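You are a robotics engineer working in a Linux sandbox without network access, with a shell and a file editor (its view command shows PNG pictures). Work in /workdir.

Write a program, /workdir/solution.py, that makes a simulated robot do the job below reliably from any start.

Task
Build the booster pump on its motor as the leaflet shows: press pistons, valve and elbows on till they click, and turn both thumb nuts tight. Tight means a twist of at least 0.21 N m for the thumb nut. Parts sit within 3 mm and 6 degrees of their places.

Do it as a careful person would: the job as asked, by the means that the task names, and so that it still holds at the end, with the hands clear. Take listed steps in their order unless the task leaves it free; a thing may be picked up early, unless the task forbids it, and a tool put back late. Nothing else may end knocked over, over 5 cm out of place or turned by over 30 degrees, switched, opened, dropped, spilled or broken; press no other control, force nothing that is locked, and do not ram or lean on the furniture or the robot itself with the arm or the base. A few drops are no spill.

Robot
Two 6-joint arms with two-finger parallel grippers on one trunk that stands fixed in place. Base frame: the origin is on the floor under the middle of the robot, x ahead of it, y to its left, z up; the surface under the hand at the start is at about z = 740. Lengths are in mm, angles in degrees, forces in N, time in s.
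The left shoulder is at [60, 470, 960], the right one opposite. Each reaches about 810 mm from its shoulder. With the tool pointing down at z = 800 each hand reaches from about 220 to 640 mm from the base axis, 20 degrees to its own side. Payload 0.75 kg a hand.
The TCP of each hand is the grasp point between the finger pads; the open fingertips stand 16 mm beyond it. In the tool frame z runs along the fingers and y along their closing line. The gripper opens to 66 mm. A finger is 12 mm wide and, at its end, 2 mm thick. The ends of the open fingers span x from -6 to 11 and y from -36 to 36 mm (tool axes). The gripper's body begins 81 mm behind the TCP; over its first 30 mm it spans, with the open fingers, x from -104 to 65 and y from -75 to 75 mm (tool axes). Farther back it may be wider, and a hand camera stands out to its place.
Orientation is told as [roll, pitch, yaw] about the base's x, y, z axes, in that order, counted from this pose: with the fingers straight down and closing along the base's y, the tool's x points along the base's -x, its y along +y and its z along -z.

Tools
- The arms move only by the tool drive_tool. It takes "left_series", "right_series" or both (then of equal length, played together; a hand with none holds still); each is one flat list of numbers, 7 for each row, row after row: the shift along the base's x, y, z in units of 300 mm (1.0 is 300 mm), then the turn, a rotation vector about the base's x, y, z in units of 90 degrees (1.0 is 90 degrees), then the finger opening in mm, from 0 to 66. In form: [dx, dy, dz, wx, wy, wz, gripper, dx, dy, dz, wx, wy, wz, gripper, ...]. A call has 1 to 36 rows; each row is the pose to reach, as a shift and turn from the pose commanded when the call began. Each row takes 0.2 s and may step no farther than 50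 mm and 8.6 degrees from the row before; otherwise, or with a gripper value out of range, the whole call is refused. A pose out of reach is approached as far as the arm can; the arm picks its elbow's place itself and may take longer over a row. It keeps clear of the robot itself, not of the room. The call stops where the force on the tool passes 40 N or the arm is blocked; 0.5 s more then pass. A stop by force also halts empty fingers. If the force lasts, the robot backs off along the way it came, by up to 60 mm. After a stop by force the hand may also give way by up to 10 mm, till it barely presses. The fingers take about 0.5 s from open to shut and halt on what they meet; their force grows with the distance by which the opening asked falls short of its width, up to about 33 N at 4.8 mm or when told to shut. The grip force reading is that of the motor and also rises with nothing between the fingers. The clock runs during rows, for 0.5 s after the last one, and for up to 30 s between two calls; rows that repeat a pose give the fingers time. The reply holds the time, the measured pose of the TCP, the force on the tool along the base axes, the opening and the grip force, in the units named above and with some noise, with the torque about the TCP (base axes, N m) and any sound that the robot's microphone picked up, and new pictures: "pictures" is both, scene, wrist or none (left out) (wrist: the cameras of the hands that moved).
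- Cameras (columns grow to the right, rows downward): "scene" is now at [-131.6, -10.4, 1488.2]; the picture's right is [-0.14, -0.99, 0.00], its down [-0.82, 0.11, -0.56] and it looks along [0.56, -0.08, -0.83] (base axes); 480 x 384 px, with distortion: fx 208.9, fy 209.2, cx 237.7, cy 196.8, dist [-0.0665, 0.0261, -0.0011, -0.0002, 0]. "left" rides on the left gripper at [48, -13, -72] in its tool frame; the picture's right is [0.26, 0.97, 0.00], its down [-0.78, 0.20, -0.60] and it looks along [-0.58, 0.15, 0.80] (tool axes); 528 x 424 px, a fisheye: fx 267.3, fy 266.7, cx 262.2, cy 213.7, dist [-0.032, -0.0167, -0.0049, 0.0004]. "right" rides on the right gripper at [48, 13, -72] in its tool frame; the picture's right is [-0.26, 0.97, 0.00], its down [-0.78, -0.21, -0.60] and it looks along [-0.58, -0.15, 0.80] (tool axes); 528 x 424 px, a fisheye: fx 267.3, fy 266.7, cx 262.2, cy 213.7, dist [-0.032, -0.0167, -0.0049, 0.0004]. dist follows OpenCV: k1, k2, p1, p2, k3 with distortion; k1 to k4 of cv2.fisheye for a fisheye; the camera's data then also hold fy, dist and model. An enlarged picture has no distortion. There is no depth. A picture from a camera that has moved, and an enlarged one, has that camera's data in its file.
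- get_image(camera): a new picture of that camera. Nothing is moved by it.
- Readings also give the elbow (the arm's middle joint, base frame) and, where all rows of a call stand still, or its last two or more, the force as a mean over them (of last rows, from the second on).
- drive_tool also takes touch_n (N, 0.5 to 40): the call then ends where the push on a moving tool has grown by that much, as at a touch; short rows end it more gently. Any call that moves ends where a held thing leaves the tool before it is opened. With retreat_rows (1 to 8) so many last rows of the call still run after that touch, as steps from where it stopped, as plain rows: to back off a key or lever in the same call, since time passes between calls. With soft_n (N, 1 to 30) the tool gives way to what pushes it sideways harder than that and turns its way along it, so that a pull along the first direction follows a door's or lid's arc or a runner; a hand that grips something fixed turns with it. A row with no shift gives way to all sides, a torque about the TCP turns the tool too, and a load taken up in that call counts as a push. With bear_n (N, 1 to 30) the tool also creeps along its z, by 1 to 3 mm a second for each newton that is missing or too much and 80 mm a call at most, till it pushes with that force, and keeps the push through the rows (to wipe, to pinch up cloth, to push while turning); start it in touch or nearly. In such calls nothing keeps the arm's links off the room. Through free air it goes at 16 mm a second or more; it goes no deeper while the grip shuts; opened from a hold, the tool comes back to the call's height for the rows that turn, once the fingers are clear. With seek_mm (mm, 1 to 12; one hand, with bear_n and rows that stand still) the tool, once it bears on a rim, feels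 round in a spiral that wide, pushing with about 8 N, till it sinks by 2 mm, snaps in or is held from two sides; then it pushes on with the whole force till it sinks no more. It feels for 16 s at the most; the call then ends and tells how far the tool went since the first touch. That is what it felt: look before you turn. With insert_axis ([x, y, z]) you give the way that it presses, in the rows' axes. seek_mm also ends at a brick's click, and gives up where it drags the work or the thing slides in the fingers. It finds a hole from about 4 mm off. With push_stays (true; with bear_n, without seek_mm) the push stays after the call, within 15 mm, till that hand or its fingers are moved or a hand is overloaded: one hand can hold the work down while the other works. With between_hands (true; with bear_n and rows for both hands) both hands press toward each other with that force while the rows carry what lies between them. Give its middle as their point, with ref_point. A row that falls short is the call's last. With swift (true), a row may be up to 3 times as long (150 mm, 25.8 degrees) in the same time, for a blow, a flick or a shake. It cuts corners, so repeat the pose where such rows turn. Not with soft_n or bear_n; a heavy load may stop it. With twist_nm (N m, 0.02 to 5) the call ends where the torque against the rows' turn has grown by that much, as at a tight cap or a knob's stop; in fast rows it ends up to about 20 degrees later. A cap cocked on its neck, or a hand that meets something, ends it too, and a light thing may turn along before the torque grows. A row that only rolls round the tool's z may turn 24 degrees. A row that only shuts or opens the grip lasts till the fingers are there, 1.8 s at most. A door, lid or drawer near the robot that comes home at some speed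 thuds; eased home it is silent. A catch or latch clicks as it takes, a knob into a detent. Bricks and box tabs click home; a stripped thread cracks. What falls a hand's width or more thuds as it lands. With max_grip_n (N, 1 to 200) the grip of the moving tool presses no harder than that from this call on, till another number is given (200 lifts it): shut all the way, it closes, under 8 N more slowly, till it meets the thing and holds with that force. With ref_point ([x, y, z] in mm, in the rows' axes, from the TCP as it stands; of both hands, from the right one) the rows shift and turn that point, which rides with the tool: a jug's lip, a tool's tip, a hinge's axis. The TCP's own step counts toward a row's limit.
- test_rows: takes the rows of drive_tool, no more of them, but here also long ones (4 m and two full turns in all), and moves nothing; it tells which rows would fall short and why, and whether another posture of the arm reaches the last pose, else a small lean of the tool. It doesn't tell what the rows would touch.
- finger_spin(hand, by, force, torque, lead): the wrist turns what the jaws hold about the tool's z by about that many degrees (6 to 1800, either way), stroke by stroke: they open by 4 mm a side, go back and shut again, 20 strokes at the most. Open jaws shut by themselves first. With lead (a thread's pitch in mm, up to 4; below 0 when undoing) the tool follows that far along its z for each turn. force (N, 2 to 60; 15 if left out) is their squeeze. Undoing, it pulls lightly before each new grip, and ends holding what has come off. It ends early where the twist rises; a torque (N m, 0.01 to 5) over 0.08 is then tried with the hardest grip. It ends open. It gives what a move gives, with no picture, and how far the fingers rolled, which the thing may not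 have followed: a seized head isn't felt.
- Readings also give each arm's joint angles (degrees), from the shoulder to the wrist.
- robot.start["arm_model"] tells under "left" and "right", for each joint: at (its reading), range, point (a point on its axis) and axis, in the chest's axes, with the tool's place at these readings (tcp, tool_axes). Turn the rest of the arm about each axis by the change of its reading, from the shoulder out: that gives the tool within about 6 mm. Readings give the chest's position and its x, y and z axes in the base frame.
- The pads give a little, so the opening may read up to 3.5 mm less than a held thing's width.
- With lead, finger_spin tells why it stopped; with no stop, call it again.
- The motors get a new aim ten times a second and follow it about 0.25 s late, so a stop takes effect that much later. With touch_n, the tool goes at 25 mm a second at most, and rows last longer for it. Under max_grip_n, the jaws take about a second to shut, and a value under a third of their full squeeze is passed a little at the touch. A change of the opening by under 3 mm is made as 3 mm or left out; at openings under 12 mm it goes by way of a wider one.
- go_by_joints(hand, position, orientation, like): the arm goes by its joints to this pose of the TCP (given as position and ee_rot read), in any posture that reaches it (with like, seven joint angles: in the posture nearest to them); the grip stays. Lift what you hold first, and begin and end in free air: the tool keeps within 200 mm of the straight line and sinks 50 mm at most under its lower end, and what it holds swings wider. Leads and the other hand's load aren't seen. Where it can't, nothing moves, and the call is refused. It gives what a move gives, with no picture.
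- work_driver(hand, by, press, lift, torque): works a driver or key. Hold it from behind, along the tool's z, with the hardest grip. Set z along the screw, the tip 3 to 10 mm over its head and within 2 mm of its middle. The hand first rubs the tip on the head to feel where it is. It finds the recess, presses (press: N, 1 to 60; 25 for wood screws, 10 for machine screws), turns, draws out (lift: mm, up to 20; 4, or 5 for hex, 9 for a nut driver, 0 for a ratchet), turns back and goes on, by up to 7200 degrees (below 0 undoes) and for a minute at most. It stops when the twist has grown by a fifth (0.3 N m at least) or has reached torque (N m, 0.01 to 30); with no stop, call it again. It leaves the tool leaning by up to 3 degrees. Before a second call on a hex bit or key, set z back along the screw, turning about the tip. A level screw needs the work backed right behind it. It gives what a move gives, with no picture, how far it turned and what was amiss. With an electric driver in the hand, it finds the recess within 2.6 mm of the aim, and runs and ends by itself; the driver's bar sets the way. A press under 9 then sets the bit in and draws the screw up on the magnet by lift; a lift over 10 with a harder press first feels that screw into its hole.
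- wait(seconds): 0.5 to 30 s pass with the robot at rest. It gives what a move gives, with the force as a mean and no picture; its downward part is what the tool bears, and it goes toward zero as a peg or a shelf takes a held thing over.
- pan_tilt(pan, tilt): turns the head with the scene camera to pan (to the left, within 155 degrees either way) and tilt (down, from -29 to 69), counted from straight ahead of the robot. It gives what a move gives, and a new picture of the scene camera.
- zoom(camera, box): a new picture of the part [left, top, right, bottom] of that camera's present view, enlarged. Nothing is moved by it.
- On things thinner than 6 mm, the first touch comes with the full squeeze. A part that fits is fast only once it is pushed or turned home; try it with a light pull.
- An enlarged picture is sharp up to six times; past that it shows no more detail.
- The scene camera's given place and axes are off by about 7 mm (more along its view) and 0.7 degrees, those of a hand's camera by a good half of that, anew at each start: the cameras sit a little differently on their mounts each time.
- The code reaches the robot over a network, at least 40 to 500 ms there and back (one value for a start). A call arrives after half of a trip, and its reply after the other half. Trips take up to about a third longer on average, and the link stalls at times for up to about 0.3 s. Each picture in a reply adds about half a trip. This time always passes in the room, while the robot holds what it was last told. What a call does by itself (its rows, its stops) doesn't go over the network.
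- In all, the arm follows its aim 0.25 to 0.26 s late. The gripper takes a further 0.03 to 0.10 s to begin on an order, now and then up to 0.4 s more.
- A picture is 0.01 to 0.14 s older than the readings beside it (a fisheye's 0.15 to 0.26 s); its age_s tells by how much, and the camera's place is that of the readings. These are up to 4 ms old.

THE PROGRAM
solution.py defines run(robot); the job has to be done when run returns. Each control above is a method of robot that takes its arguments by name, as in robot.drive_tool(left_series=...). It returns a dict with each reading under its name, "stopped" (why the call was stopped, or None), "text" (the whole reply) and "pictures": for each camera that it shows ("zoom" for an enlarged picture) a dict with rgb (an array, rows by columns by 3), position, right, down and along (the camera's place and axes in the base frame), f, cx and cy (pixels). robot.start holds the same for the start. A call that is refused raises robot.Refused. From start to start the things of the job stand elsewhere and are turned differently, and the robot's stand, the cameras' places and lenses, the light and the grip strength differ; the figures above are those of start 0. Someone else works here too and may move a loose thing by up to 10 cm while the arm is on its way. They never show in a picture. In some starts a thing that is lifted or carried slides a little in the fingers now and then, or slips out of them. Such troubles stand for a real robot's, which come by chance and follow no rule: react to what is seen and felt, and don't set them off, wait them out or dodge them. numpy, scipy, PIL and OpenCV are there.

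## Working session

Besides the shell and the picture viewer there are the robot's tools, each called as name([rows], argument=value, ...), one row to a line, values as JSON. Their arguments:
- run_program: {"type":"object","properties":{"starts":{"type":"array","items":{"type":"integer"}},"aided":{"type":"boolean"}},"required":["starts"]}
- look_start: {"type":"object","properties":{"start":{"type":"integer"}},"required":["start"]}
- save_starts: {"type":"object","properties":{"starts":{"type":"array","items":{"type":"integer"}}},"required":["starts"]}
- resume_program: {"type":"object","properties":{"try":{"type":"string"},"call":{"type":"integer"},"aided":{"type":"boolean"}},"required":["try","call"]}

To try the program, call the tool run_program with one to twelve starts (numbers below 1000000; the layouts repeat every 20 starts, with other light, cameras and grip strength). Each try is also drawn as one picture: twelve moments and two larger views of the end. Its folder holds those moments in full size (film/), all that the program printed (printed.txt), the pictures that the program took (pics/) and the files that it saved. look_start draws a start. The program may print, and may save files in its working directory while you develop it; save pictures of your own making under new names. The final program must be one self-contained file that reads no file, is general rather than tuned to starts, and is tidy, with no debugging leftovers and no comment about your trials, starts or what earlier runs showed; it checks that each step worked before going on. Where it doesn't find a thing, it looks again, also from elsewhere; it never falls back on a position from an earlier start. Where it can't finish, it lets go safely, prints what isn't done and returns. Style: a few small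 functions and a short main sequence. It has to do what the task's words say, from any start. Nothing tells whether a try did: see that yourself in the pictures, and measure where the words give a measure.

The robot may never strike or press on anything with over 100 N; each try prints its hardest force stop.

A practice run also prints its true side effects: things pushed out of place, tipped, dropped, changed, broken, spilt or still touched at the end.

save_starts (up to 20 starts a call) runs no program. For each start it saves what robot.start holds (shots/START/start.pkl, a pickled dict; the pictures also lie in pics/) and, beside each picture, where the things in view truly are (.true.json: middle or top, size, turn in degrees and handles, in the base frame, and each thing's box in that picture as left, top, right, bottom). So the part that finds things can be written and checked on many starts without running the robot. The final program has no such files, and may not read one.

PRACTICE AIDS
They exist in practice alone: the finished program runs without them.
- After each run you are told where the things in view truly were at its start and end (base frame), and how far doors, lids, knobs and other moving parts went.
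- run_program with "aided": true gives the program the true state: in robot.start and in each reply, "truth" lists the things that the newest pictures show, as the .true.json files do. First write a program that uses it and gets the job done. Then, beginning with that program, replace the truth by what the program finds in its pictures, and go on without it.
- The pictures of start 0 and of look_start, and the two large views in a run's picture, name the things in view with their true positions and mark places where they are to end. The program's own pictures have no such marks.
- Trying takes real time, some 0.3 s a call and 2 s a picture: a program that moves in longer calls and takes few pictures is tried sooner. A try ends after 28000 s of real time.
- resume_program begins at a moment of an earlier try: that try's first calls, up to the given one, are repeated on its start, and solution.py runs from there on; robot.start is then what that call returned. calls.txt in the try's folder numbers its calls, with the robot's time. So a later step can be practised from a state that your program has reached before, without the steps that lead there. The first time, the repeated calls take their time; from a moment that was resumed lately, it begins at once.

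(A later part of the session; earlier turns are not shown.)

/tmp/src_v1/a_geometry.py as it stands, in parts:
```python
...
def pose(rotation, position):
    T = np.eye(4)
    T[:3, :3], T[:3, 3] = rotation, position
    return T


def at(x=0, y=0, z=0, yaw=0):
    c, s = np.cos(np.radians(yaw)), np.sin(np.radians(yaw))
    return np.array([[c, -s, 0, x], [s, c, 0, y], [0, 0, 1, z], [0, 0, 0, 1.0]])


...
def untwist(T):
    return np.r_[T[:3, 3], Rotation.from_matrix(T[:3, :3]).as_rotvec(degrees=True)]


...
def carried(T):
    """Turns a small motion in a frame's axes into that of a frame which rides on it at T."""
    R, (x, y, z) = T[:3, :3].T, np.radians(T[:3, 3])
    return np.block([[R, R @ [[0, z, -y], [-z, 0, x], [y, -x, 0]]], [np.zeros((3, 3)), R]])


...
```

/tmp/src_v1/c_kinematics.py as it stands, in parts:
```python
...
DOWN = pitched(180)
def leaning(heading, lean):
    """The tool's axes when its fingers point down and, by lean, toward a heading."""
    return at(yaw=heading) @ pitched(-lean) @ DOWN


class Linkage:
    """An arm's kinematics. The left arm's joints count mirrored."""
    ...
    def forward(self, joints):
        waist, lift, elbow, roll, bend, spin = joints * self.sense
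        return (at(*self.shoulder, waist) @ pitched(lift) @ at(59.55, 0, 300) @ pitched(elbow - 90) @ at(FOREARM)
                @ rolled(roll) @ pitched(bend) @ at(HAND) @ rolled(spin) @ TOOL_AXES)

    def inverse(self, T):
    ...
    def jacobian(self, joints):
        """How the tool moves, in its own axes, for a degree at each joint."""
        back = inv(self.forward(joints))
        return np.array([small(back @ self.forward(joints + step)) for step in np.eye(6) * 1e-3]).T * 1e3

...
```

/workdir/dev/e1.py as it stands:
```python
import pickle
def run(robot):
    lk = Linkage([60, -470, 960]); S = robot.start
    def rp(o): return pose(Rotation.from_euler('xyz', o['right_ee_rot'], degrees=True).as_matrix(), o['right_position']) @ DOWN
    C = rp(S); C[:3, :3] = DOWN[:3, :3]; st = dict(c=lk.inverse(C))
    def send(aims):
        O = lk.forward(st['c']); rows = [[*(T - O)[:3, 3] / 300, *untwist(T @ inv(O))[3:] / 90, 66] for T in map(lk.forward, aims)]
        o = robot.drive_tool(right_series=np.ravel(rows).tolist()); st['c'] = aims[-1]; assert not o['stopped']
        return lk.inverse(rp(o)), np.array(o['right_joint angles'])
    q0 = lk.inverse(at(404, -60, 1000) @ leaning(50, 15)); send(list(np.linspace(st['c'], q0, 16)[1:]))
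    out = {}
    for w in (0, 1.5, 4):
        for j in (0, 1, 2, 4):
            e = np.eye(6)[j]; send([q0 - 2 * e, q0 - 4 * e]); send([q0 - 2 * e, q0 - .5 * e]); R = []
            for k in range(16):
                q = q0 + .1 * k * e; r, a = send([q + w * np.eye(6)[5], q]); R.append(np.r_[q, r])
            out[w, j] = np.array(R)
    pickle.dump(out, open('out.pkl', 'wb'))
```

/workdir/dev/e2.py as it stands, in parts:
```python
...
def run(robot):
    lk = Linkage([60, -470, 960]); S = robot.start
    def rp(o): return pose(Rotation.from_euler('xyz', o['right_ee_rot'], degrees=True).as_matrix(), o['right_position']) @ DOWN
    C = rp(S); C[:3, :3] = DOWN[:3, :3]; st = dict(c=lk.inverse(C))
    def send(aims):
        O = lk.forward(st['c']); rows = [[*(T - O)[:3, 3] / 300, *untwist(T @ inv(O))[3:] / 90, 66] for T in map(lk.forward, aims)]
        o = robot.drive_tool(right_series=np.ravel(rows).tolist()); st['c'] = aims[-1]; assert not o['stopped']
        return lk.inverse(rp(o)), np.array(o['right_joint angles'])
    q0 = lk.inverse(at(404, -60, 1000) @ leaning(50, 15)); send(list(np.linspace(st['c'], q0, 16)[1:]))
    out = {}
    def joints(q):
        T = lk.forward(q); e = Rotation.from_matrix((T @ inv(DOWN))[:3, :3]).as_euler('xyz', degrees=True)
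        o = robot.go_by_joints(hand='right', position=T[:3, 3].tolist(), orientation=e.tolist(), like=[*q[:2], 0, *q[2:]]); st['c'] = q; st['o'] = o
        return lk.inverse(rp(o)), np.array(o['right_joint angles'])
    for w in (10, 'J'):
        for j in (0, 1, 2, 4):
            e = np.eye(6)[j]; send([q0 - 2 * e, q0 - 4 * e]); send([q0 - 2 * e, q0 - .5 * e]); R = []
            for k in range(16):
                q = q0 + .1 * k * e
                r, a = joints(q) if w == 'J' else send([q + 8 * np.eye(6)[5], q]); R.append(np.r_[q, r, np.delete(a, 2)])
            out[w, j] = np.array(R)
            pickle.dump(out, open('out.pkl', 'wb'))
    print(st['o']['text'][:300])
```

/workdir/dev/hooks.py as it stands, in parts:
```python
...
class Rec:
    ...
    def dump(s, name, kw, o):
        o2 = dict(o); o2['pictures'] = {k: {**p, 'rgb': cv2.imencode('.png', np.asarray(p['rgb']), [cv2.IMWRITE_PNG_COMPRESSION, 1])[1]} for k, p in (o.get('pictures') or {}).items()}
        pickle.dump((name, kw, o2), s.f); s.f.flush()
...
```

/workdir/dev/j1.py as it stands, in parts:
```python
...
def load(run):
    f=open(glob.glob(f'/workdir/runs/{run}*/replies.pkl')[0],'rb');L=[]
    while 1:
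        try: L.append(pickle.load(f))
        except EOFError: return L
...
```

run_program(starts=[0])

```text
start 0: the program ran to its end; ended at 178 s after 145 calls; force stops 0; side effects: none; picture: runs/023_start0/film.png
truly, at the start (base frame, mm): pump motor middle [400.0, 9.0, 832.0], turned -31.0 degrees; cam bearing middle [345.0, -252.0, 750.0], turned 2.0 degrees; wobble plate middle [484.0, -285.0, 752.0], turned 2.0 degrees; drive housing middle [312.0, 335.0, 754.0], turned 1.0 degrees; diaphragm middle [314.0, 231.0, 756.0], turned 1.0 degrees; valve plate middle [438.0, 337.0, 754.0], turned 1.0 degrees; head gasket middle [440.0, 233.0, 753.0], turned 1.0 degrees; pump head middle [452.0, -212.0, 762.0], turned 2.0 degrees; piston middle [293.0, -202.0, 749.0], turned -88.0 degrees; piston middle [295.0, -254.0, 749.0], turned -88.0 degrees; piston middle [297.0, -306.0, 749.0], turned -88.0 degrees; piston middle [299.0, -358.0, 749.0], turned -88.0 degrees; outlet valve middle [343.0, -200.0, 750.0], turned -88.0 degrees; thumb nut middle [347.0, -304.0, 751.0], turned 92.0 degrees; pump elbow middle [410.0, -293.0, 761.0], turned -88.0 degrees; thumb nut middle [349.0, -356.0, 751.0], turned 92.0 degrees
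truly, at the end (base frame, mm): pump motor middle [400.0, 9.0, 832.0], turned -31.0 degrees; cam bearing middle [345.0, -252.0, 750.0], turned 2.0 degrees; wobble plate middle [484.0, -285.0, 752.0], turned 2.0 degrees; drive housing middle [312.0, 335.0, 754.0], turned 1.0 degrees; diaphragm middle [314.0, 231.0, 756.0], turned 1.0 degrees; valve plate middle [438.0, 337.0, 754.0], turned 1.0 degrees; head gasket middle [440.0, 233.0, 753.0], turned 1.0 degrees; pump head middle [452.0, -212.0, 762.0], turned 2.0 degrees; piston middle [293.0, -202.0, 749.0], turned -88.0 degrees; piston middle [295.0, -254.0, 749.0], turned -88.0 degrees; piston middle [297.0, -306.0, 749.0], turned -88.0 degrees; outlet valve middle [343.0, -200.0, 750.0], turned -88.0 degrees; thumb nut middle [347.0, -304.0, 751.0], turned 92.0 degrees; pump elbow middle [410.0, -293.0, 761.0], turned -88.0 degrees; thumb nut middle [349.0, -356.0, 751.0], turned 92.0 degrees; pump elbow middle [442.0, -350.0, 761.0], turned -88.0 degrees
clock: 177.4
left_position: [323.9, 140.1, 1028.7]
left_ee_rot: [0.5, 0.5, -0.1]
left_ft_force: [0.6, 0.2, 0.5]
left_torque: [0.02, -0.02, 0.0]
left_opening: 66.1
left_grasp_force: 0.0
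left_joint angles: [51.3, 12.9, 0.0, 79.1, 0.1, 88.7, 51.1]
left_elbow: [138.0, 371.9, 1239.0]
right_position: [400
```

```bash
cd /workdir && python3 - <<'E'
import pickle,numpy as np
np.set_printoptions(precision=2,suppress=True,linewidth=200)
o=pickle.load(open('runs/023_start0/out.pkl','rb'))
for (w,j),R in o.items():
    d=R[:,6:12]-R[:,:6]
    print(w,j,d[:,j],'others sd',d.std(0), 'vs joint reading',(R[:,12:]-R[:,6:12]).std(0))
E
tail -5 runs/023_start0/calls.txt
```

```text
10 0 [-0.16 -0.18 -0.27 -0.19 -0.23 -0.16 -0.2  -0.19 -0.25 -0.23 -0.2  -0.19 -0.24 -0.15 -0.18 -0.17] others sd [0.03 0.03 0.09 0.06 0.1  0.15] vs joint reading [0.03 0.03 0.06 0.04 0.06 0.04]
10 1 [ 0.04  0.02  0.14  0.16  0.18  0.13  0.08  0.08  0.03 -0.04  0.19  0.16  0.17  0.08  0.02 -0.01] others sd [0.02 0.07 0.09 0.07 0.17 0.13] vs joint reading [0.02 0.03 0.06 0.05 0.06 0.05]
10 2 [-0.19 -0.05 -0.14 -0.08 -0.04 -0.12 -0.21 -0.24 -0.34 -0.24 -0.28 -0.42 -0.3  -0.4  -0.3  -0.04] others sd [0.03 0.1  0.12 0.07 0.1  0.15] vs joint reading [0.03 0.04 0.08 0.04 0.07 0.05]
10 4 [0.84 0.89 0.75 0.92 0.73 0.76 0.65 0.81 1.16 0.71 0.57 0.57 0.63 0.52 0.66 0.57] others sd [0.04 0.08 0.1  0.1  0.16 0.14] vs joint reading [0.04 0.03 0.06 0.04 0.06 0.05]
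J 0 [-0.13 -0.23 -0.14 -0.19 -0.23 -0.21 -0.22 -0.11 -0.21 -0.17 -0.23 -0.32 -0.25 -0.15 -0.21 -0.27] others sd [0.05 0.03 0.12 0.06 0.1  0.08] vs joint reading [0.02 0.03 0.06 0.03 0.06 0.04]
J 1 [0.27 0.16 0.09 0.   0.11 0.24 0.12 0.03 0.32 0.36 0.35 0.49 0.39 0.37 0.26 0.12] others sd [0.02 0.14 0.14 0.07 0.2  0.04] vs joint reading [0.05 0.04 0.07 0.03 0.08 0.04]
J 2 [0.63 0.53 0.47 0.42 0.62 0.52 0.65 0.6  0.56 0.64 0.55 0.52 0.34 0.32 0.24 0.19] others sd [0.02 0.1  0.14 0.03 0.26 0.02] vs joint reading [0.02 0.04 0.04 0.03 0.06 0.02]
J 4 [-0.51 -0.26 -0.3  -0.34 -0.42 -0.42 -0.15 -0.22 -0.28  0.21  0.15 -0.08 -0.18 -0.28 -0.4  -0.  ] others sd [0.01 0.05 0.12 0.07 0.2  0.05] vs joint reading [0.01 0.05 0.07 0.05 0.09 0.05]
141 173.1 s go_by_joints
142 174.2 s go_by_joints
143 175.3 s go_by_joints
144 176.3 s go_by_joints
145 177.4 s go_by_joints
```

```bash
cd /workdir && python3 - <<'E'
import pickle,numpy as np,sys
sys.path.insert(0,'dev')
from lib import *
lk=Linkage([60,-470,960])
o=pickle.load(open('runs/022_start0/out.pkl','rb'));o.update(pickle.load(open('runs/023_start0/out.pkl','rb')))
Rz=at(yaw=-50)[:3,:3]
for k,R in o.items():
    E=np.array([Rz@(lk.forward(r[6:12])-lk.forward(r[:6]))[:3,3] for r in R])[2:]
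    t=np.arange(len(E));res=E-np.c_[t*0+1,t]@np.linalg.lstsq(np.c_[t*0+1,t],E,rcond=None)[0]
    print(k,'rad,tan,z jitter',res.std(0),'step',np.diff(E,axis=0).std(0))
for k in ((10,0),(10,4),(10,1)):
    R=o[k];print(k)
    print((R[:,12:]-R[0,12:]).T)
E
```

```text
(0, 0) rad,tan,z jitter [0.18 0.39 0.2 ] step [0.2  0.65 0.17]
(0, 1) rad,tan,z jitter [0.34 0.2  0.66] step [0.31 0.2  0.97]
(0, 2) rad,tan,z jitter [0.42 0.05 0.54] step [0.53 0.06 0.84]
(0, 4) rad,tan,z jitter [0.45 0.12 0.11] step [0.62 0.12 0.17]
(1.5, 0) rad,tan,z jitter [0.22 0.32 0.6 ] step [0.17 0.46 0.48]
(1.5, 1) rad,tan,z jitter [0.45 0.27 0.64] step [0.45 0.41 0.98]
(1.5, 2) rad,tan,z jitter [0.24 0.32 0.47] step [0.39 0.52 0.6 ]
(1.5, 4) rad,tan,z jitter [0.29 0.17 0.36] step [0.45 0.2  0.45]
(4, 0) rad,tan,z jitter [0.18 0.46 0.15] step [0.29 0.52 0.22]
(4, 1) rad,tan,z jitter [0.24 0.15 0.58] step [0.3  0.2  0.58]
(4, 2) rad,tan,z jitter [0.34 0.2  0.42] step [0.52 0.24 0.63]
(4, 4) rad,tan,z jitter [0.23 0.25 0.25] step [0.34 0.4  0.26]
(10, 0) rad,tan,z jitter [0.18 0.24 0.28] step [0.3  0.36 0.25]
(10, 1) rad,tan,z jitter [0.3  0.27 0.67] step [0.38 0.33 0.71]
(10, 2) rad,tan,z jitter [0.32 0.29 0.51] step [0.35 0.36 0.44]
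(10, 4) rad,tan,z jitter [0.31 0.4  0.23] step [0.47 0.56 0.29]
('J', 0) rad,tan,z jitter [0.09 0.45 0.15] step [0.15 0.65 0.15]
('J', 1) rad,tan,z jitter [0.4  0.19 1.09] step [0.45 0.23 1.22]
('J', 2) rad,tan,z jitter [0.56 0.08 0.56] step [0.68 0.07 0.49]
('J', 4) rad,tan,z jitter [0.39 0.2  0.12] step [0.51 0.31 0.14]
(10, 0)
[[ 0.   0.1  0.2  0.3  0.4  0.5  0.6  0.7  0.8  0.9  1.   1.1  1.2  1.4  1.4  1.5]
 [ 0.   0.   0.   0.   0.   0.   0.   0.   0.   0.   0.   0.   0.   0.   0.   0. ]
 [ 0.   0.   0.   0.   0.1  0.1  0.1  0.1  0.1  0.1  0.1  0.2  0.2  0.   0.   0. ]
 [ 0.  -0.1 -0.1 -0.2 -0.2 -0.2 -0.1 -0.1 -0.2 -0.1 -0.1 -0.2 -0.1 -0.3 -0.3 -0.1]
 [ 0.   0.  -0.1 -0.1 -0.2 -0.1 -0.2 -0.2 -0.2 -0.2 -0.2 -0.3 -0.1  0.  -0.1  0. ]
 [ 0.   0.2  0.3  0.2  0.2  0.5  0.3  0.3  0.2  0.   0.   0.1  0.2  0.6  0.2 -0.1]]
(10, 4)
[[ 0.   0.   0.   0.   0.   0.  -0.1 -0.1 -0.1 -0.1 -0.1 -0.1 -0.1  0.   0.   0. ]
 [ 0.   0.  -0.1 -0.1 -0.1 -0.1 -0.1 -0.1 -0.1 -0.2 -0.2 -0.2 -0.2 -0.2 -0.2 -0.2]
 [ 0.   0.   0.  -0.1 -0.1 -0.1 -0.1  0.  -0.1 -0.1  0.1  0.1  0.1  0.1  0.1  0.1]
 [ 0.   0.1  0.1  0.1  0.   0.   0.1 -0.1 -0.1  0.   0.1 -0.1  0.2 -0.2  0.  -0.1]
 [ 0.   0.1  0.2  0.4  0.3  0.4  0.5  0.6  1.   0.7  0.8  0.9  1.   1.   1.2  1.2]
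 [ 0.  -0.2 -0.3 -0.1  0.  -0.2 -0.3 -0.2 -0.5 -0.1 -0.3 -0.1 -0.3 -0.1 -0.1  0. ]]
(10, 1)
[[ 0.   0.   0.   0.   0.   0.   0.   0.   0.   0.   0.   0.   0.   0.   0.   0. ]
 [ 0.   0.2  0.4  0.5  0.6  0.6  0.7  0.8  0.8  0.9  1.2  1.3  1.4  1.4  1.5  1.5]
 [ 0.  -0.1 -0.3 -0.3 -0.3 -0.3 -0.3 -0.3 -0.1 -0.1 -0.2 -0.2 -0.2 -0.2 -0.2 -0.1]
 [ 0.  -0.1 -0.1 -0.2 -0.2 -0.1 -0.1 -0.1  0.  -0.2 -0.1 -0.2 -0.1 -0.1 -0.1 -0.3]
 [ 0.   0.1  0.5  0.5  0.6  0.3  0.3  0.3  0.2  0.2  0.3  0.3  0.4  0.3  0.1  0.2]
 [ 0.  -0.2 -0.1 -0.2  0.   0.  -0.1 -0.1 -0.3 -0.5 -0.3 -0.3 -0.2 -0.1  0.  -0.3]]
```

```bash
cd /workdir && cat > dev/e3.py <<'E'
import pickle
class A:
    PLAY = np.array([.15, .6, .3, .2, .25, .2]); NO = np.array([.03, .04, .06, .1, .08, .25])
    def __init__(s, robot, side):
        s.r, s.side = robot, side; s.lk = Linkage([60, 470 if side == 'left' else -470, 960]); C = s.rp(robot.start); s.q = s.lk.inverse(C)
        C[:3, :3] = DOWN[:3, :3]; s.c = s.lk.inverse(C); s.way = np.zeros(6); s.k = .6; s.w = 0
    def rp(s, o): return pose(Rotation.from_euler('xyz', o[s.side + '_ee_rot'], degrees=True).as_matrix(), o[s.side + '_position']) @ DOWN
    @property
    def T(s): return s.lk.forward(s.q) @ at(0, 0, 16)
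    def send(s, aims):
        O = s.lk.forward(s.c); rows = [[*(T - O)[:3, 3] / 300, *untwist(T @ inv(O))[3:] / 90, 66] for T in map(s.lk.forward, aims)]
        o = s.r.drive_tool(**{s.side + '_series': np.ravel(rows).tolist()}); s.c = aims[-1]; assert not o['stopped']; s.q = s.lk.inverse(s.rp(o))
    def step(s, d, n=1):
        d = d * (abs(d) > s.NO); way = np.where(d, np.sign(d), s.way); c = s.c + (way - s.way) * s.PLAY * s.k; s.way = way
        aims = [c + d * t for t in 1 - np.linspace(1, 0, n + 1)[1:] ** 1.5]
        s.send([aims[0] + s.w * np.eye(6)[5]] + aims if s.w and n == 1 else aims)
    def go(s, T, n): s.step(s.lk.inverse(T @ at(0, 0, -16)) - s.q, n)
    def nudge(s, T, ease, h):
        here = s.T; J = carried(at(0, 0, 16) @ pose(here[:3, :3].T, 0)) @ s.lk.jacobian(s.q)
        J, off = (np.divide(a.T, (.3, .3, h, 1.2, 1.2, .6)).T for a in (J, np.r_[(T - here)[:3, 3], untwist(T @ inv(here))[3:]]))
        s.step(solve(J.T @ J + np.diag(np.array(ease) ** -2.), J.T @ off))
def run(robot):
    arms = dict(right=A(robot, 'right'), left=A(robot, 'left')); out = []
    def far(a, T):
        for _ in range(2):
            q = a.lk.inverse(T @ at(0, 0, -16)); n = int(abs(q - a.q).max() / 2.5) + 3
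            if n > 30: a.step((q - a.q) / 2, 30); n = 30
            a.go(T, n)
    far(arms['left'], at(380, 470, 990) @ leaning(0, 10))
    for side, T0 in (('right', at(440, -90, 930) @ leaning(45, 20)), ('right', at(350, -250, 810) @ leaning(100, 10)), ('right', at(480, -170, 900) @ leaning(20, 35))):
        a = arms[side]; far(a, at(z=15) @ T0)
        for name, k, w, ease in VARIANTS:
            rnd = np.random.default_rng(0); a.k, a.w = k, w
            for i in range(5):
                T = at(*rnd.normal(0, 3, 2)) @ T0; a.go(at(*rnd.normal(0, 4, 2), 25) @ T, 4); a.go(at(z=6) @ T, 3); T = at(*rnd.normal(0, 1, 2)) @ T; E = []
                def nud(T, h): a.nudge(T, ease, h) if ease else a.step(a.lk.inverse(at(*(T - a.T)[:3, 3]) @ a.lk.forward(a.c)) - a.c)
                def e(): E.append((a.T - T)[:3, 3]); return norm(E[-1][:2])
                for n in range(7):
                    if e() < .55 and n or n == 6: break
                    nud(at(z=min(max((a.T - T)[2, 3] - .5, 3), 6)) @ T, 2)
                for z in (2, 0, -2): nud(at(z=min(z, (a.T - T)[2, 3] - 1)) @ T, .5); e()
                out.append((name, np.array(E))); pickle.dump(out, open('out.pkl', 'wb'))
VARIANTS = [('all', .6, 0, (.15, .15, .15, .5, .5, 1)), ('wrist', .6, 0, (.03, .3, .03, .7, .7, 1)), ('wristw', .6, 4, (.03, .3, .03, .7, .7, 1)), ('cart', .6, 0, None)]
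E
cat > dev/e3a.py <<'E'
import pickle,numpy as np,sys,glob
np.set_printoptions(precision=1,suppress=True,linewidth=200)
o=pickle.load(open(glob.glob(f'/workdir/runs/{sys.argv[1]}*/out.pkl')[0],'rb'))
for name in dict.fromkeys(n for n,_ in o):
    L=[np.hypot(*E[:,:2].T) for n,E in o if n==name]
    print(name,'steps',np.mean([len(l)-4 for l in L]).round(2),'rms settle/desc',np.sqrt(np.mean([l[-4:]**2 for l in L],0)).round(2).tolist(),'max',np.max([l[-4:] for l in L],0))
    if len(sys.argv)>2:
        for n,E in o:
            if n==name: print('   ',np.hypot(*E[:,:2].T),E[:,2])
E
cat src/a_geometry.py src/c_kinematics.py dev/e3.py > solution.py
```

```text
(no output)
```

run_program(starts=[0])

```text
start 0: the program ran to its end; ended at 679 s after 519 calls; force stops 0; side effects: none; picture: runs/024_start0/film.png
truly, at the start (base frame, mm): pump motor middle [400.0, 9.0, 832.0], turned -31.0 degrees; cam bearing middle [345.0, -252.0, 750.0], turned 2.0 degrees; wobble plate middle [484.0, -285.0, 752.0], turned 2.0 degrees; drive housing middle [312.0, 335.0, 754.0], turned 1.0 degrees; diaphragm middle [314.0, 231.0, 756.0], turned 1.0 degrees; valve plate middle [438.0, 337.0, 754.0], turned 1.0 degrees; head gasket middle [440.0, 233.0, 753.0], turned 1.0 degrees; pump head middle [452.0, -212.0, 762.0], turned 2.0 degrees; piston middle [293.0, -202.0, 749.0], turned -88.0 degrees; piston middle [295.0, -254.0, 749.0], turned -88.0 degrees; piston middle [297.0, -306.0, 749.0], turned -88.0 degrees; piston middle [299.0, -358.0, 749.0], turned -88.0 degrees; outlet valve middle [343.0, -200.0, 750.0], turned -88.0 degrees; thumb nut middle [347.0, -304.0, 751.0], turned 92.0 degrees; pump elbow middle [410.0, -293.0, 761.0],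 turned -88.0 degrees; thumb nut middle [349.0, -356.0, 751.0], turned 92.0 degrees
truly, at the end (base frame, mm): pump motor middle [400.0, 9.0, 832.0], turned -31.0 degrees; cam bearing middle [345.0, -252.0, 750.0], turned 2.0 degrees; wobble plate middle [484.0, -285.0, 752.0], turned 2.0 degrees; drive housing middle [312.0, 335.0, 754.0], turned 1.0 degrees; diaphragm middle [314.0, 231.0, 756.0], turned 1.0 degrees; valve plate middle [438.0, 337.0, 754.0], turned 1.0 degrees; head gasket middle [440.0, 233.0, 753.0], turned 1.0 degrees; pump head middle [452.0, -212.0, 762.0], turned 2.0 degrees; piston middle [293.0, -202.0, 749.0], turned -88.0 degrees; piston middle [295.0, -254.0, 749.0], turned -88.0 degrees; piston middle [297.0, -306.0, 749.0], turned -88.0 degrees; outlet valve middle [343.0, -200.0, 750.0], turned -88.0 degrees; thumb nut middle [347.0, -304.0, 751.0], turned 92.0 degrees; pump elbow middle [410.0, -293.0, 761.0], turned -88.0 degrees; thumb nut middle [349.0, -356.0, 751.0], turned 92.0 degrees; pump elbow middle [442.0, -350.0, 761.0], turned -88.0 degrees
```

```bash
cd /workdir; python3 dev/e3a.py 024
```

```text
all steps 3.13 rms settle/desc [0.46, 1.09, 0.65, 0.91] max [0.8 1.9 1.  1.9]
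wrist steps 3.13 rms settle/desc [0.52, 1.05, 1.07, 0.93] max [1.1 2.5 2.3 1.7]
wristw steps 3.93 rms settle/desc [0.59, 0.83, 0.86, 0.62] max [1.2 1.4 1.7 1.1]
cart steps 3.73 rms settle/desc [0.6, 0.93, 1.13, 0.83] max [1.6 1.9 2.3 1.4]
```

```bash
cd /workdir && python3 - <<'E'
import pickle,numpy as np,sys
sys.path.insert(0,'dev')
from lib import *
np.set_printoptions(precision=1,suppress=True,linewidth=220)
o=pickle.load(open('runs/024_start0/out.pkl','rb'))
for i,(n,E) in enumerate(o):
    if n in('wrist','all') and i%5<3:
        h=[45,37,35.5][i//20];E=E@at(yaw=h)[:3,:3]
        print(i//20,n,'r',E[:,0],'t',E[:,1],'z',E[:,2])
E
```

```text
0 all r [ 0.8  0.3  0.3 -0.  -0.5] t [-1.7  0.2  0.3  0.7  0.3] z [ 8.4  6.4  3.8  0.2 -2.1]
0 all r [ 2.  -0.8 -0.4  0.2  0.   0.3  0. ] t [-2.1  1.   0.8  0.5 -0.7 -0.3  0.3] z [15.8 11.3 11.3  9.3  1.4  1.  -2.8]
0 all r [ 0.2  0.1 -0.6 -0.2 -0.2] t [-0.5 -0.3 -0.1 -0.3 -0.2] z [13.7 11.1  3.7  0.3 -0.9]
0 wrist r [ 2.8 -0.2 -0.7 -0.2 -0.1] t [-1.3  0.1  0.2  1.8 -0.4] z [ 8.4  6.8  5.8  2.8 -0.6]
0 wrist r [ 1.7  0.4 -1.3 -0.8 -0.6  1.4  0.2 -2.5  0.1  1.4] t [-1.1  0.4  0.6 -0.3 -0.6  0.6  0.2  0.2  0.1  0.2] z [15.8 10.   6.6  5.1  4.3  4.5  3.7  0.5 -0.9 -0.6]
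0 wrist r [-0.2 -1.1 -0.2 -0.2 -0.2  0.1 -0.3  0.1] t [ 0.   0.  -0.6 -0.6  0.4  0.4  0.1 -0.7] z [12.8  4.8  4.8  4.7  4.6  4.6  0.4 -2.8]
1 all r [ 2.9 -0.5 -0.3 -0.4  0.2  1.  -0.5 -0.6] t [-1.4  0.6  0.5  0.6  0.1 -1.2 -0.2  0. ] z [11.4  9.2  8.3  7.9  7.   4.   0.5 -1.5]
1 all r [ 0.6  1.1  1.4  0.6  0.2 -0.5 -0.2 -0.2] t [-0.3 -0.2  0.3 -0.2 -0.2 -1.   0.1 -0. ] z [10.   9.   8.9  8.1  7.6  3.8  0.6 -0.9]
1 all r [-0.6 -0.4  1.5 -0.8 -1.6] t [-0.2 -0.2  0.1  0.1 -0.9] z [ 8.7  8.7  3.4  0.1 -1.8]
1 wrist r [ 3.4 -0.2 -1.3 -0.9  1.1  0.6  0.2 -0.5  0.2  0.2] t [-1.3  0.7 -0.7 -1.1  0.6 -0.1 -1.   0.1  0.3  0.2] z [10.9  8.6  7.4  5.7  6.   5.6  5.5  3.3  0.6 -1.3]
1 wrist r [ 1.9  1.6  1.3 -1.2 -0.1 -0.1  0.5 -0.3] t [-0.2  0.5 -0.2  0.3 -0.4  0.6 -0.  -1.1] z [ 9.5  8.5  8.1  5.9  5.5  2.8  0.6 -1.7]
1 wrist r [-0.9  0.3  0.4  1.3  0.9  1.1] t [ 0.6  0.7 -0.2 -0.7  0.   0.1] z [ 8.2  7.1  7.2  2.9 -0.3 -0.6]
2 all r [ 1.7  0.5 -0.8 -0.1 -0.2 -0.3 -0.3  0.7  0.3] t [-2.5  0.6  1.1 -0.8  0.5  0.4  0.7  0.5 -1.2] z [15.6 11.4  9.3  8.1  6.9  5.6  3.5  1.1 -0.9]
2 all r [ 2.  -0.2 -0.3 -0.8  0.2  0.9 -0.1 -0.5] t [-0.5  0.9 -2.   0.4  0.   0.2  0.4 -0.4] z [15.4 10.9  9.   7.1  7.4  4.5  0.9 -3.1]
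2 all r [ 0.5 -0.   0.1 -0.9 -1.2] t [ 0.2  0.4 -0.1  0.2  0.1] z [11.4  9.6  3.5 -1.7 -3.2]
2 wrist r [ 1.4 -0.9  0.3  1.  -1.   0. ] t [-1.4 -0.3  0.4 -0.   1.2 -0.3] z [12.1  9.3  7.   3.9 -1.5 -1.8]
2 wrist r [ 2.4  1.  -1.1 -0.8  1.4 -0.4 -1.  -1.1 -0.7  1.4] t [-0.8  0.   1.2 -0.1 -0.4  0.8 -0.6 -0.9  0.3  1. ] z [14.3  9.2  6.2  5.1  6.3  4.7  4.3  1.9 -0.8 -0.9]
2 wrist r [ 0.1  0.5 -0.6 -1.8 -0.4] t [ 0.3 -0.1 -0.1  1.4  0.4] z [12.4  8.3  1.7 -1.9 -3.5]
```

```bash
cd /workdir && python3 - <<'E'
s=open('dev/e1.py').read()
i=s.index('    out = {}')
s=s[:i]+'''    out = {}
    for j in (1, 4, 3):
        e = np.eye(6)[j]; send([q0 - 2 * e, q0 - 4 * e]); send([q0 - 2 * e, q0 - .5 * e]); R = []
        for k in range(10):
            q = q0 + .15 * k * e
            for n in (1, 1, 8):
                r, a = send([q] * n); R.append(np.r_[q, r, np.delete(a, 2)])
        out[0, j] = np.array(R)
    pickle.dump(out, open('out.pkl', 'wb'))
'''
open('dev/e2.py','w').write(s)
E
cat src/a_geometry.py src/c_kinematics.py dev/e2.py > solution.py
```

```text
(no output)
```

run_program(starts=[0])

```text
start 0: the program ran to its end; ended at 152 s after 97 calls; force stops 0; side effects: none; picture: runs/025_start0/film.png
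truly, at the start (base frame, mm): pump motor middle [400.0, 9.0, 832.0], turned -31.0 degrees; cam bearing middle [345.0, -252.0, 750.0], turned 2.0 degrees; wobble plate middle [484.0, -285.0, 752.0], turned 2.0 degrees; drive housing middle [312.0, 335.0, 754.0], turned 1.0 degrees; diaphragm middle [314.0, 231.0, 756.0], turned 1.0 degrees; valve plate middle [438.0, 337.0, 754.0], turned 1.0 degrees; head gasket middle [440.0, 233.0, 753.0], turned 1.0 degrees; pump head middle [452.0, -212.0, 762.0], turned 2.0 degrees; piston middle [293.0, -202.0, 749.0], turned -88.0 degrees; piston middle [295.0, -254.0, 749.0], turned -88.0 degrees; piston middle [297.0, -306.0, 749.0], turned -88.0 degrees; piston middle [299.0, -358.0, 749.0], turned -88.0 degrees; outlet valve middle [343.0, -200.0, 750.0], turned -88.0 degrees; thumb nut middle [347.0, -304.0, 751.0], turned 92.0 degrees; pump elbow middle [410.0, -293.0, 761.0], turned -88.0 degrees; thumb nut middle [349.0, -356.0, 751.0], turned 92.0 degrees
truly, at the end (base frame, mm): pump motor middle [400.0, 9.0, 832.0], turned -31.0 degrees; cam bearing middle [345.0, -252.0, 750.0], turned 2.0 degrees; wobble plate middle [484.0, -285.0, 752.0], turned 2.0 degrees; drive housing middle [312.0, 335.0, 754.0], turned 1.0 degrees; diaphragm middle [314.0, 231.0, 756.0], turned 1.0 degrees; valve plate middle [438.0, 337.0, 754.0], turned 1.0 degrees; head gasket middle [440.0, 233.0, 753.0], turned 1.0 degrees; pump head middle [452.0, -212.0, 762.0], turned 2.0 degrees; piston middle [293.0, -202.0, 749.0], turned -88.0 degrees; piston middle [295.0, -254.0, 749.0], turned -88.0 degrees; piston middle [297.0, -306.0, 749.0], turned -88.0 degrees; outlet valve middle [343.0, -200.0, 750.0], turned -88.0 degrees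; thumb nut middle [347.0, -304.0, 751.0], turned 92.0 degrees; pump elbow middle [410.0, -293.0, 761.0], turned -88.0 degrees; thumb nut middle [349.0, -356.0, 751.0], turned 92.0 degrees; pump elbow middle [442.0, -350.0, 761.0], turned -88.0 degrees
```

```bash
cd /workdir && python3 - <<'E'
import pickle,numpy as np,sys
sys.path.insert(0,'dev')
from lib import *
np.set_printoptions(precision=1,suppress=True,linewidth=220,sign=' ')
lk=Linkage([60,-470,960])
o=pickle.load(open('runs/025_start0/out.pkl','rb'))
for k,R in o.items():
    print(k)
    D=np.round((R[:,12:]-R[0,12:])*10).astype(int)
    for j in range(6): print(j,' | '.join(' '.join(f'{x:2d}' for x in t) for t in D[:,j].reshape(-1,3)))
    P=np.array([at(yaw=-50)[:3,:3]@lk.forward(r[6:12])[:3,3] for r in R]);P=np.round((P-P[0])*10).astype(int)
    for j in range(3): print('rtz'[j],' | '.join(' '.join(f'{x:2d}' for x in t) for t in P[:,j].reshape(-1,3)))
E
```

```text
(0, 1)
0  0  0  0 |  0  0  0 |  0  0  0 |  0  0  0 |  0  0  0 |  0  0  0 |  1  1  1 |  1  1  1 |  1  1  1 |  1  1  1
1  0  0  0 |  5  5  6 |  6  6  6 |  7  7  7 |  7  8  8 | 10 11 11 | 12 12 12 | 14 17 17 | 17 17 18 | 18 18 18
2  0  0  1 |  0  0  0 |  0 -1 -1 | -1  0  0 |  0  0  0 |  0  0  0 |  0  0  0 |  0 -1 -2 | -2 -2 -2 | -1 -1  0
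3  0  0  0 |  1  1  1 |  0  0  0 |  0  0  0 |  0  0  0 | -1 -1 -1 | -1 -1 -1 | -1  0  0 |  0  0  0 |  0  0  0
4  0  0  0 |  0  0  0 |  1  1  1 |  1  1  1 |  1  1  0 |  0  0  0 |  0  0  0 |  0  3  3 |  2  2  2 | -1 -1 -1
5  0  0  0 |  0  0  0 |  0  0  0 |  0  0  0 |  0  0  0 |  0  0  0 |  1  1  1 |  1  1  1 |  1  1  1 |  1  1  1
r  0  0 -2 |  2  2  3 |  3  3  3 |  2  2  1 |  1  1  1 |  4  4  4 |  7  7  8 |  8  4  6 |  9  9 10 | 19 18 16
t  0  0  1 |  6  6  5 |  3  3  3 |  3  3  2 |  2  2  3 |  2  2  2 |  9  9  7 |  9 12 12 | 11 11 11 | 12 11 10
z  0 -4 -11 | -52 -52 -53 | -54 -55 -57 | -63 -65 -70 | -72 -74 -78 | -102 -103 -106 | -112 -114 -120 | -135 -154 -153 | -153 -155 -158 | -158 -163 -169
(0, 4)
0  0  0  0 |  0  0  0 |  0  0  0 |  0  0  0 |  0  0  0 |  0  0  0 | -1 -1 -1 | -1 -1 -1 | -1 -1 -1 | -1 -1 -1
1  0 -1 -1 | -1 -2 -2 | -2 -2 -3 | -3 -3 -3 | -4 -4 -4 | -4 -4 -4 | -5 -5 -5 | -5 -6 -6 | -6 -6 -6 | -6 -6 -7
2  0  0  0 |  0  0  0 |  0  0  1 |  2  1  0 |  0  0 -1 | -1 -1 -1 |  0  0  1 |  2  2  3 |  2  2  1 |  1  1  1
3  0  0  0 |  0  0  0 |  0  0  0 |  0  0  0 |  0  0  1 |  1  1  1 |  1  1  1 |  1  1  1 |  1  1  1 |  1  1  1
4  0  0  1 |  1  1  1 |  1  1  1 |  8  9  9 |  9  9  9 |  9 10 10 | 10  9  9 |  9  9  9 | 16 16 16 | 16 15 15
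5  0  0  0 |  0  0  0 |  0  0  0 |  0  0  0 |  0  0  0 |  0  0  0 |  0  0  0 |  0  0  0 |  0  0  0 |  0  0  0
r  0 -1  1 |  1  0 -4 | -4 -6 -8 | -37 -36 -35 | -35 -34 -33 | -32 -32 -32 | -35 -36 -38 | -41 -42 -44 | -66 -65 -61 | -59 -59 -58
t  0 -1 -1 | -1 -1 -2 | -2 -2 -3 | -2 -3 -2 | -2 -4 -4 | -4 -4 -4 | -5 -4 -4 | -3 -3 -4 | -5 -5 -4 | -4 -4 -4
z  0  3  8 | 10 11 15 | 16 16 18 |  9 12 17 | 20 26 31 | 31 33 36 | 32 32 32 | 30 29 29 | 29 31 36 | 38 39 41
(0, 3)
0  0  0  0 |  0  0  0 |  0  0  0 |  0  0  0 |  0  0  0 |  0  0  0 |  0  0  0 |  0  0  0 |  0  0  0 |  0  0  0
1  0  0  0 |  0  0  0 |  0  0  0 |  0  0  0 |  0 -1 -1 | -1 -1 -1 | -1 -1 -1 | -1 -1 -1 | -1 -1 -2 | -2 -2 -2
2  0  0  0 |  0  0  0 |  0  0 -1 | -1 -1 -2 | -2 -2 -2 | -2 -2 -2 | -2 -2 -2 | -1  0  0 |  0  1  1 |  1  1  1
3  0  0  0 |  0  0  1 |  3  3  3 |  5  5  5 |  5  6  6 |  8  8  8 |  8  8  8 | 10 10 10 | 10 10 10 | 12 12 12
4  0  0  0 |  0 -1 -1 | -1 -1  0 |  0  0  0 |  0  0  0 |  0  0  0 |  0  0  0 | -1 -1 -1 | -1 -1 -1 | -1 -1 -2
5  0  0  0 |  0  0  0 |  0  0  0 |  0  0  0 |  0  0  0 |  0  0  0 |  0  0  0 |  0  0  0 |  0  0  0 |  0  0  0
r  0  1  1 |  4  4  5 |  7  7  9 |  9  9 10 | 10 11 10 | 10 10 10 | 10 10  9 |  9  9  8 |  7  7  5 |  4  4  4
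t  0  1  0 |  0  0  2 |  9  9  9 | 16 17 16 | 16 17 20 | 27 27 27 | 27 27 26 | 34 34 34 | 34 34 34 | 41 41 41
z  0  1  3 |  4  5  6 |  5  6 10 | 15 16 19 | 20 20 18 | 19 19 20 | 20 20 21 | 19 18 18 | 17 17 15 | 13 14 15
```

```bash
cd /workdir && python3 - <<'E'
s=open('dev/e1.py').read()
s=s.replace("return lk.inverse(rp(o)), np.array(o['right_joint angles'])","st['o'] = o; return lk.inverse(rp(o)), np.array(o['right_joint angles'])")
i=s.index('    out = {}')
s=s[:i]+'''    out = {}
    for j in (4, 3, 2, 1, 0):
        e = np.eye(6)[j]; send([q0 - 2 * e, q0 - 4 * e]); send([q0 - 2 * e, q0 - .5 * e]); R = []
        for k in list(range(14)) + list(range(14, -6, -1)):
            q = q0 + .12 * k * e
            r, a = send([q] * 3); o = st['o']; R.append(np.r_[q, r, np.delete(a, 2), o.get('right_mean force', o['right_ft_force']), o['right_torque']])
        out[0, j] = np.array(R)
    pickle.dump(out, open('out.pkl', 'wb'))
'''
open('dev/e2.py','w').write(s)
E
cat src/a_geometry.py src/c_kinematics.py dev/e2.py > solution.py
cat > dev/e2a.py <<'E'
import pickle,numpy as np,sys
from lib import *
lk=Linkage([60,-470,960])
o=pickle.load(open(glob.glob(f'/workdir/runs/{sys.argv[1]}*/out.pkl')[0],'rb'))
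def row(n,v): print(f'{n:5}',''.join(f'{int(round(x)):4d}' for x in v))
for k,R in o.items():
    print(k);tau=[]
    for r in R:
        q=r[6:12];J=lk.jacobian(q);M=lk.forward(q)[:3,:3];tau.append(-(np.degrees((M@J[:3]).T@r[18:21])/1000+(M@J[3:]).T@r[21:24]))
    tau=np.array(tau)
    row('cmd',(R[:,k[1]]-R[0,k[1]])*100)
    for j in ((1,2,4) if k[1] in (1,2,4) else (0,3)):
        row(f'q{j}',(R[:,6+j]+R[:,12+j]-R[0,6+j]-R[0,12+j])*50);row(f' tau',tau[:,j]*100)
E
```

```text
(no output)
```

run_program(starts=[0])

```text
start 0: the program ran to its end; ended at 270 s after 181 calls; force stops 0; side effects: none; picture: runs/026_start0/film.png
truly, at the start (base frame, mm): pump motor middle [400.0, 9.0, 832.0], turned -31.0 degrees; cam bearing middle [345.0, -252.0, 750.0], turned 2.0 degrees; wobble plate middle [484.0, -285.0, 752.0], turned 2.0 degrees; drive housing middle [312.0, 335.0, 754.0], turned 1.0 degrees; diaphragm middle [314.0, 231.0, 756.0], turned 1.0 degrees; valve plate middle [438.0, 337.0, 754.0], turned 1.0 degrees; head gasket middle [440.0, 233.0, 753.0], turned 1.0 degrees; pump head middle [452.0, -212.0, 762.0], turned 2.0 degrees; piston middle [293.0, -202.0, 749.0], turned -88.0 degrees; piston middle [295.0, -254.0, 749.0], turned -88.0 degrees; piston middle [297.0, -306.0, 749.0], turned -88.0 degrees; piston middle [299.0, -358.0, 749.0], turned -88.0 degrees; outlet valve middle [343.0, -200.0, 750.0], turned -88.0 degrees; thumb nut middle [347.0, -304.0, 751.0], turned 92.0 degrees; pump elbow middle [410.0, -293.0, 761.0], turned -88.0 degrees; thumb nut middle [349.0, -356.0, 751.0], turned 92.0 degrees
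truly, at the end (base frame, mm): pump motor middle [400.0, 9.0, 832.0], turned -31.0 degrees; cam bearing middle [345.0, -252.0, 750.0], turned 2.0 degrees; wobble plate middle [484.0, -285.0, 752.0], turned 2.0 degrees; drive housing middle [312.0, 335.0, 754.0], turned 1.0 degrees; diaphragm middle [314.0, 231.0, 756.0], turned 1.0 degrees; valve plate middle [438.0, 337.0, 754.0], turned 1.0 degrees; head gasket middle [440.0, 233.0, 753.0], turned 1.0 degrees; pump head middle [452.0, -212.0, 762.0], turned 2.0 degrees; piston middle [293.0, -202.0, 749.0], turned -88.0 degrees; piston middle [295.0, -254.0, 749.0], turned -88.0 degrees; piston middle [297.0, -306.0, 749.0], turned -88.0 degrees; outlet valve middle [343.0, -200.0, 750.0], turned -88.0 degrees; thumb nut middle [347.0, -304.0, 751.0], turned 92.0 degrees; pump elbow middle [410.0, -293.0, 761.0], turned -88.0 degrees; thumb nut middle [349.0, -356.0, 751.0], turned 92.0 degrees; pump elbow middle [442.0, -350.0, 761.0], turned -88.0 degrees
```

```bash
cd /workdir/dev && python3 e2a.py 026
```

```text
(0, 4)
cmd      0  12  24  36  48  60  72  84  96 108 120 132 144 156 168 156 144 132 120 108  96  84  72  60  48  36  24  12   0 -12 -24 -36 -48 -60
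q1       0   0  -1  -2  -2   1  -1   0   1   1   1   2   0   5   2   2   5   7   8   8   8  10  12  11  11  13  13  12  12  20  13  12  17  18
 tau     4  -2  19  -9  -9  49  45  30   4  18  -9 -13  -7 -42 -32 -21 -36 -34 -49  -5  21  -2  24  30 -29 -16  39  25  -2 -34  33  39 -21 -24
q2       0   1   8  12   7   8  13  19  18  58  59  56  61  31  31  28  23  14 -19 -17 -16 -19 -12  -5  -9 -13   7  11  11  -4  -1   2   2  -1
 tau   -15 -17  27 -37 -57  67  71  54  16  61  16  17  -1 -99 -70 -72-106-111-136 -27   4 -34  55  46 -44 -69  81  32 -11 -92  55  78 -67 -71
q4       0  -1  -2  25  25  31  28  46  51  50  55  61  79 154 147 150 147 154 171 154 153 149  90  89  88  90  20  17  17  29 -22 -24 -24 -22
 tau    -9  -6  17 -22 -39  36  41  36  18  51  24  26  10 -60 -40 -48 -65 -74 -84 -26 -12 -32  28  19 -27 -55  45  12  -9 -55  27  42 -48 -51
(0, 3)
cmd      0  12  24  36  48  60  72  84  96 108 120 132 144 156 168 156 144 132 120 108  96  84  72  60  48  36  24  12   0 -12 -24 -36 -48 -60
q0       0   0   0   0   0   2   2   0   0   0   0   2   2   2   3   3   3   1   2  -5  -6  -4  -5  -5  -5  -6  -7  -4  -4  -5  -5  -6  -6  -6
 tau     6 -14  -2  -2  13  -9   4  -5   3 -17  -4  -4 -15  14  -6   4  21   8   1   8   3  -1   8   3  18 -20 -16   3  -4  -5  -8  11  -1   2
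q3       0   0   0   0   0  58  58  64  64  69  69 127 127 127 127 127 127 133 129 109 110 104  79  79  79  50  52  25  25   6   6 -19 -19 -43
 tau     6  -3  -1   4   8  -1   3  -2   4  -3   3   3   0  10  -5   4  11   2   0  -1   3  -3  -2  -4   4 -11 -10  -1  -4  -7  -4   3  -3   0
(0, 2)
cmd      0  12  24  36  48  60  72  84  96 108 120 132 144 156 168 156 144 132 120 108  96  84  72  60  48  36  24  12   0 -12 -24 -36 -48 -60
q1       0   4   2   3   2  -1  -1  -3  -3  -3  -3  -4  -6  -9  -9 -10  -9  -9 -11  -8  -7  -2  -1   0   1  -2   0  -1   2  -1   2   1   2   3
 tau    13   5  51  40  13  43  36 -20 -10   1  66  26  54  19  31   7 -59 -54 -55 -27 -27 -66 -26 -39 -42 -24  -8 -50 -51 -42 -51  -7   3 -10
q2       0  -6   8  43  47  80 128 129 127 127 130 132 155 168 217 219 216 199 163 151 147 118 114 103  94  77  68  69  34  28 -11  -8  -9 -13
 tau    26   2  79  85  51  94 109 -17 -24 -16  96  44  92  52 104  41 -69-101-113 -21 -62-125 -56 -77 -92 -67 -36-100 -94-101-120  -7 -17 -24
q4       0   7   5  -1  -4  -8 -27 -26  -4  -4  -6  -9  -4 -10 -18 -19 -17  -9  12  13  15  15  17  18  20  15  17  12  19  13  25  -8  -8  -5
 tau    23   6  39  48  37  56  69  -2 -10  -8  48  23  49  34  67  28 -25 -53 -64 -13 -42 -69 -42 -45 -58 -54 -31 -63 -63 -68 -71 -10 -16 -18
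(0, 1)
cmd      0  12  24  36  48  60  72  84  96 108 120 132 144 156 168 156 144 132 120 108  96  84  72  60  48  36  24  12   0 -12 -24 -36 -48 -60
q1       0  18  22  20  48  51  50  51 101 104 103 108 160 161 162 162 168 169 171 170 171 171 172 169 168 169 163 164 161 155 151 150 141  98
 tau    61  42  19  62   0  46  45  58   1   9  33  30 -22 -19  14  -9 -22 -47 -62  24 -35 -58 -20 -71 -67 -50  10 -19   3  -1 -62 -61 -69  19
q2       0  34  32  34  35  31  39  66  65  61  70  75  66  62  62  65  63  54  50  53  49  31  27  26  19   0   2  -2   9  10  13   7  11  32
 tau    40  19 -16  44 -54   9  27  48 -61 -15  21   1-104 -95  -6 -49 -82-119-115  49 -64 -99  -5 -94 -50 -13  76  42 124 105  40  13   1 145
q4       0 -27 -23 -29 -23 -17 -24 -47 -51 -45 -48 -53 -26 -28 -29 -32 -31  -9   4 -17 -10  -2   1  -4  13 -10 -10  13  10   6   1  13  14 -20
 tau    -2  -5 -22   1 -44 -16  -4   7 -45 -20  -1  -9 -73 -68 -14 -36 -51 -72 -64  25 -32 -51   3 -42  -4   7  69  51 103  85  65  43  40 109
(0, 0)
cmd      0  12  24  36  48  60  72  84  96 108 120 132 144 156 168 156 144 132 120 108  96  84  72  60  48  36  24  12   0 -12 -24 -36 -48 -60
q0       0  12  23  34  42  53  62  74  85 105 122 132 135 153 164 164 164 152 144 113 113  96  87  86  76  72  53  24  24   1 -18 -28 -35 -36
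 tau   -10   5  12   4  24   1  21   8  15  10   7   3   1   2   1  -4  -9   0   1 -14  -9   3  -2   3  -9   3  -1  -9  -8 -31 -15 -24   0   3
q3       0  -1  -1   2   2   1   1  -4  -3  -4  -6  -9 -10 -10 -11 -11 -11 -13 -13   9   9   9  13 -27 -26 -26 -24  -4  -5   2  10  11 -23 -23
 tau    -6   0  -3  -3  10  -2   1   5   4  -2   2   2  -3  -2  -5   0  -4   0   2   0   0   3   4  -6  -2   2   0   1   3  -6  -1  -4  -3  -1
```

```bash
cd /workdir && python3 - <<'E'
s=open('dev/e3.py').read()
i=s.index("        for name, k, w, ease in VARIANTS")
s=s[:i]+'''        for name in ('vert', 'all', 'allfast'):
            rnd = np.random.default_rng(0); E = []
            for i in range(6):
                T = at(*rnd.normal(0, 1.5, 3)) @ T0; q = a.lk.inverse(T @ at(0, 0, -16))
                if name == 'vert': d = a.lk.inverse(at(z=25) @ T @ at(0, 0, -16)) - q
                else:
                    J = (carried(at(0, 0, 16) @ pose(T[:3, :3].T, 0)) @ a.lk.jacobian(q))[:3]; d = np.array([0, 0, 0, 2, 2, 3.])
                    d[:3] = solve(J[:, :3], [0, 0, 25] - J @ d)
                sh = np.linspace(1, 0, 7) ** 1.5 if name != 'allfast' else np.linspace(1, 0, 3)
                a.send([q + d * .6, q + d] + [q + d * t for t in sh]); e = [(a.T - T)[:3, 3]]
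                for z in (1, 2):
                    a.send([q - d * z * .1]); e.append((a.T - T)[:3, 3])
                E.append(e)
            out.append((name, d, np.array(E))); pickle.dump(out, open('out.pkl', 'wb'))
'''
open('dev/e4.py','w').write(s)
E
cat src/a_geometry.py src/c_kinematics.py dev/e4.py > solution.py
```

```text
(no output)
```

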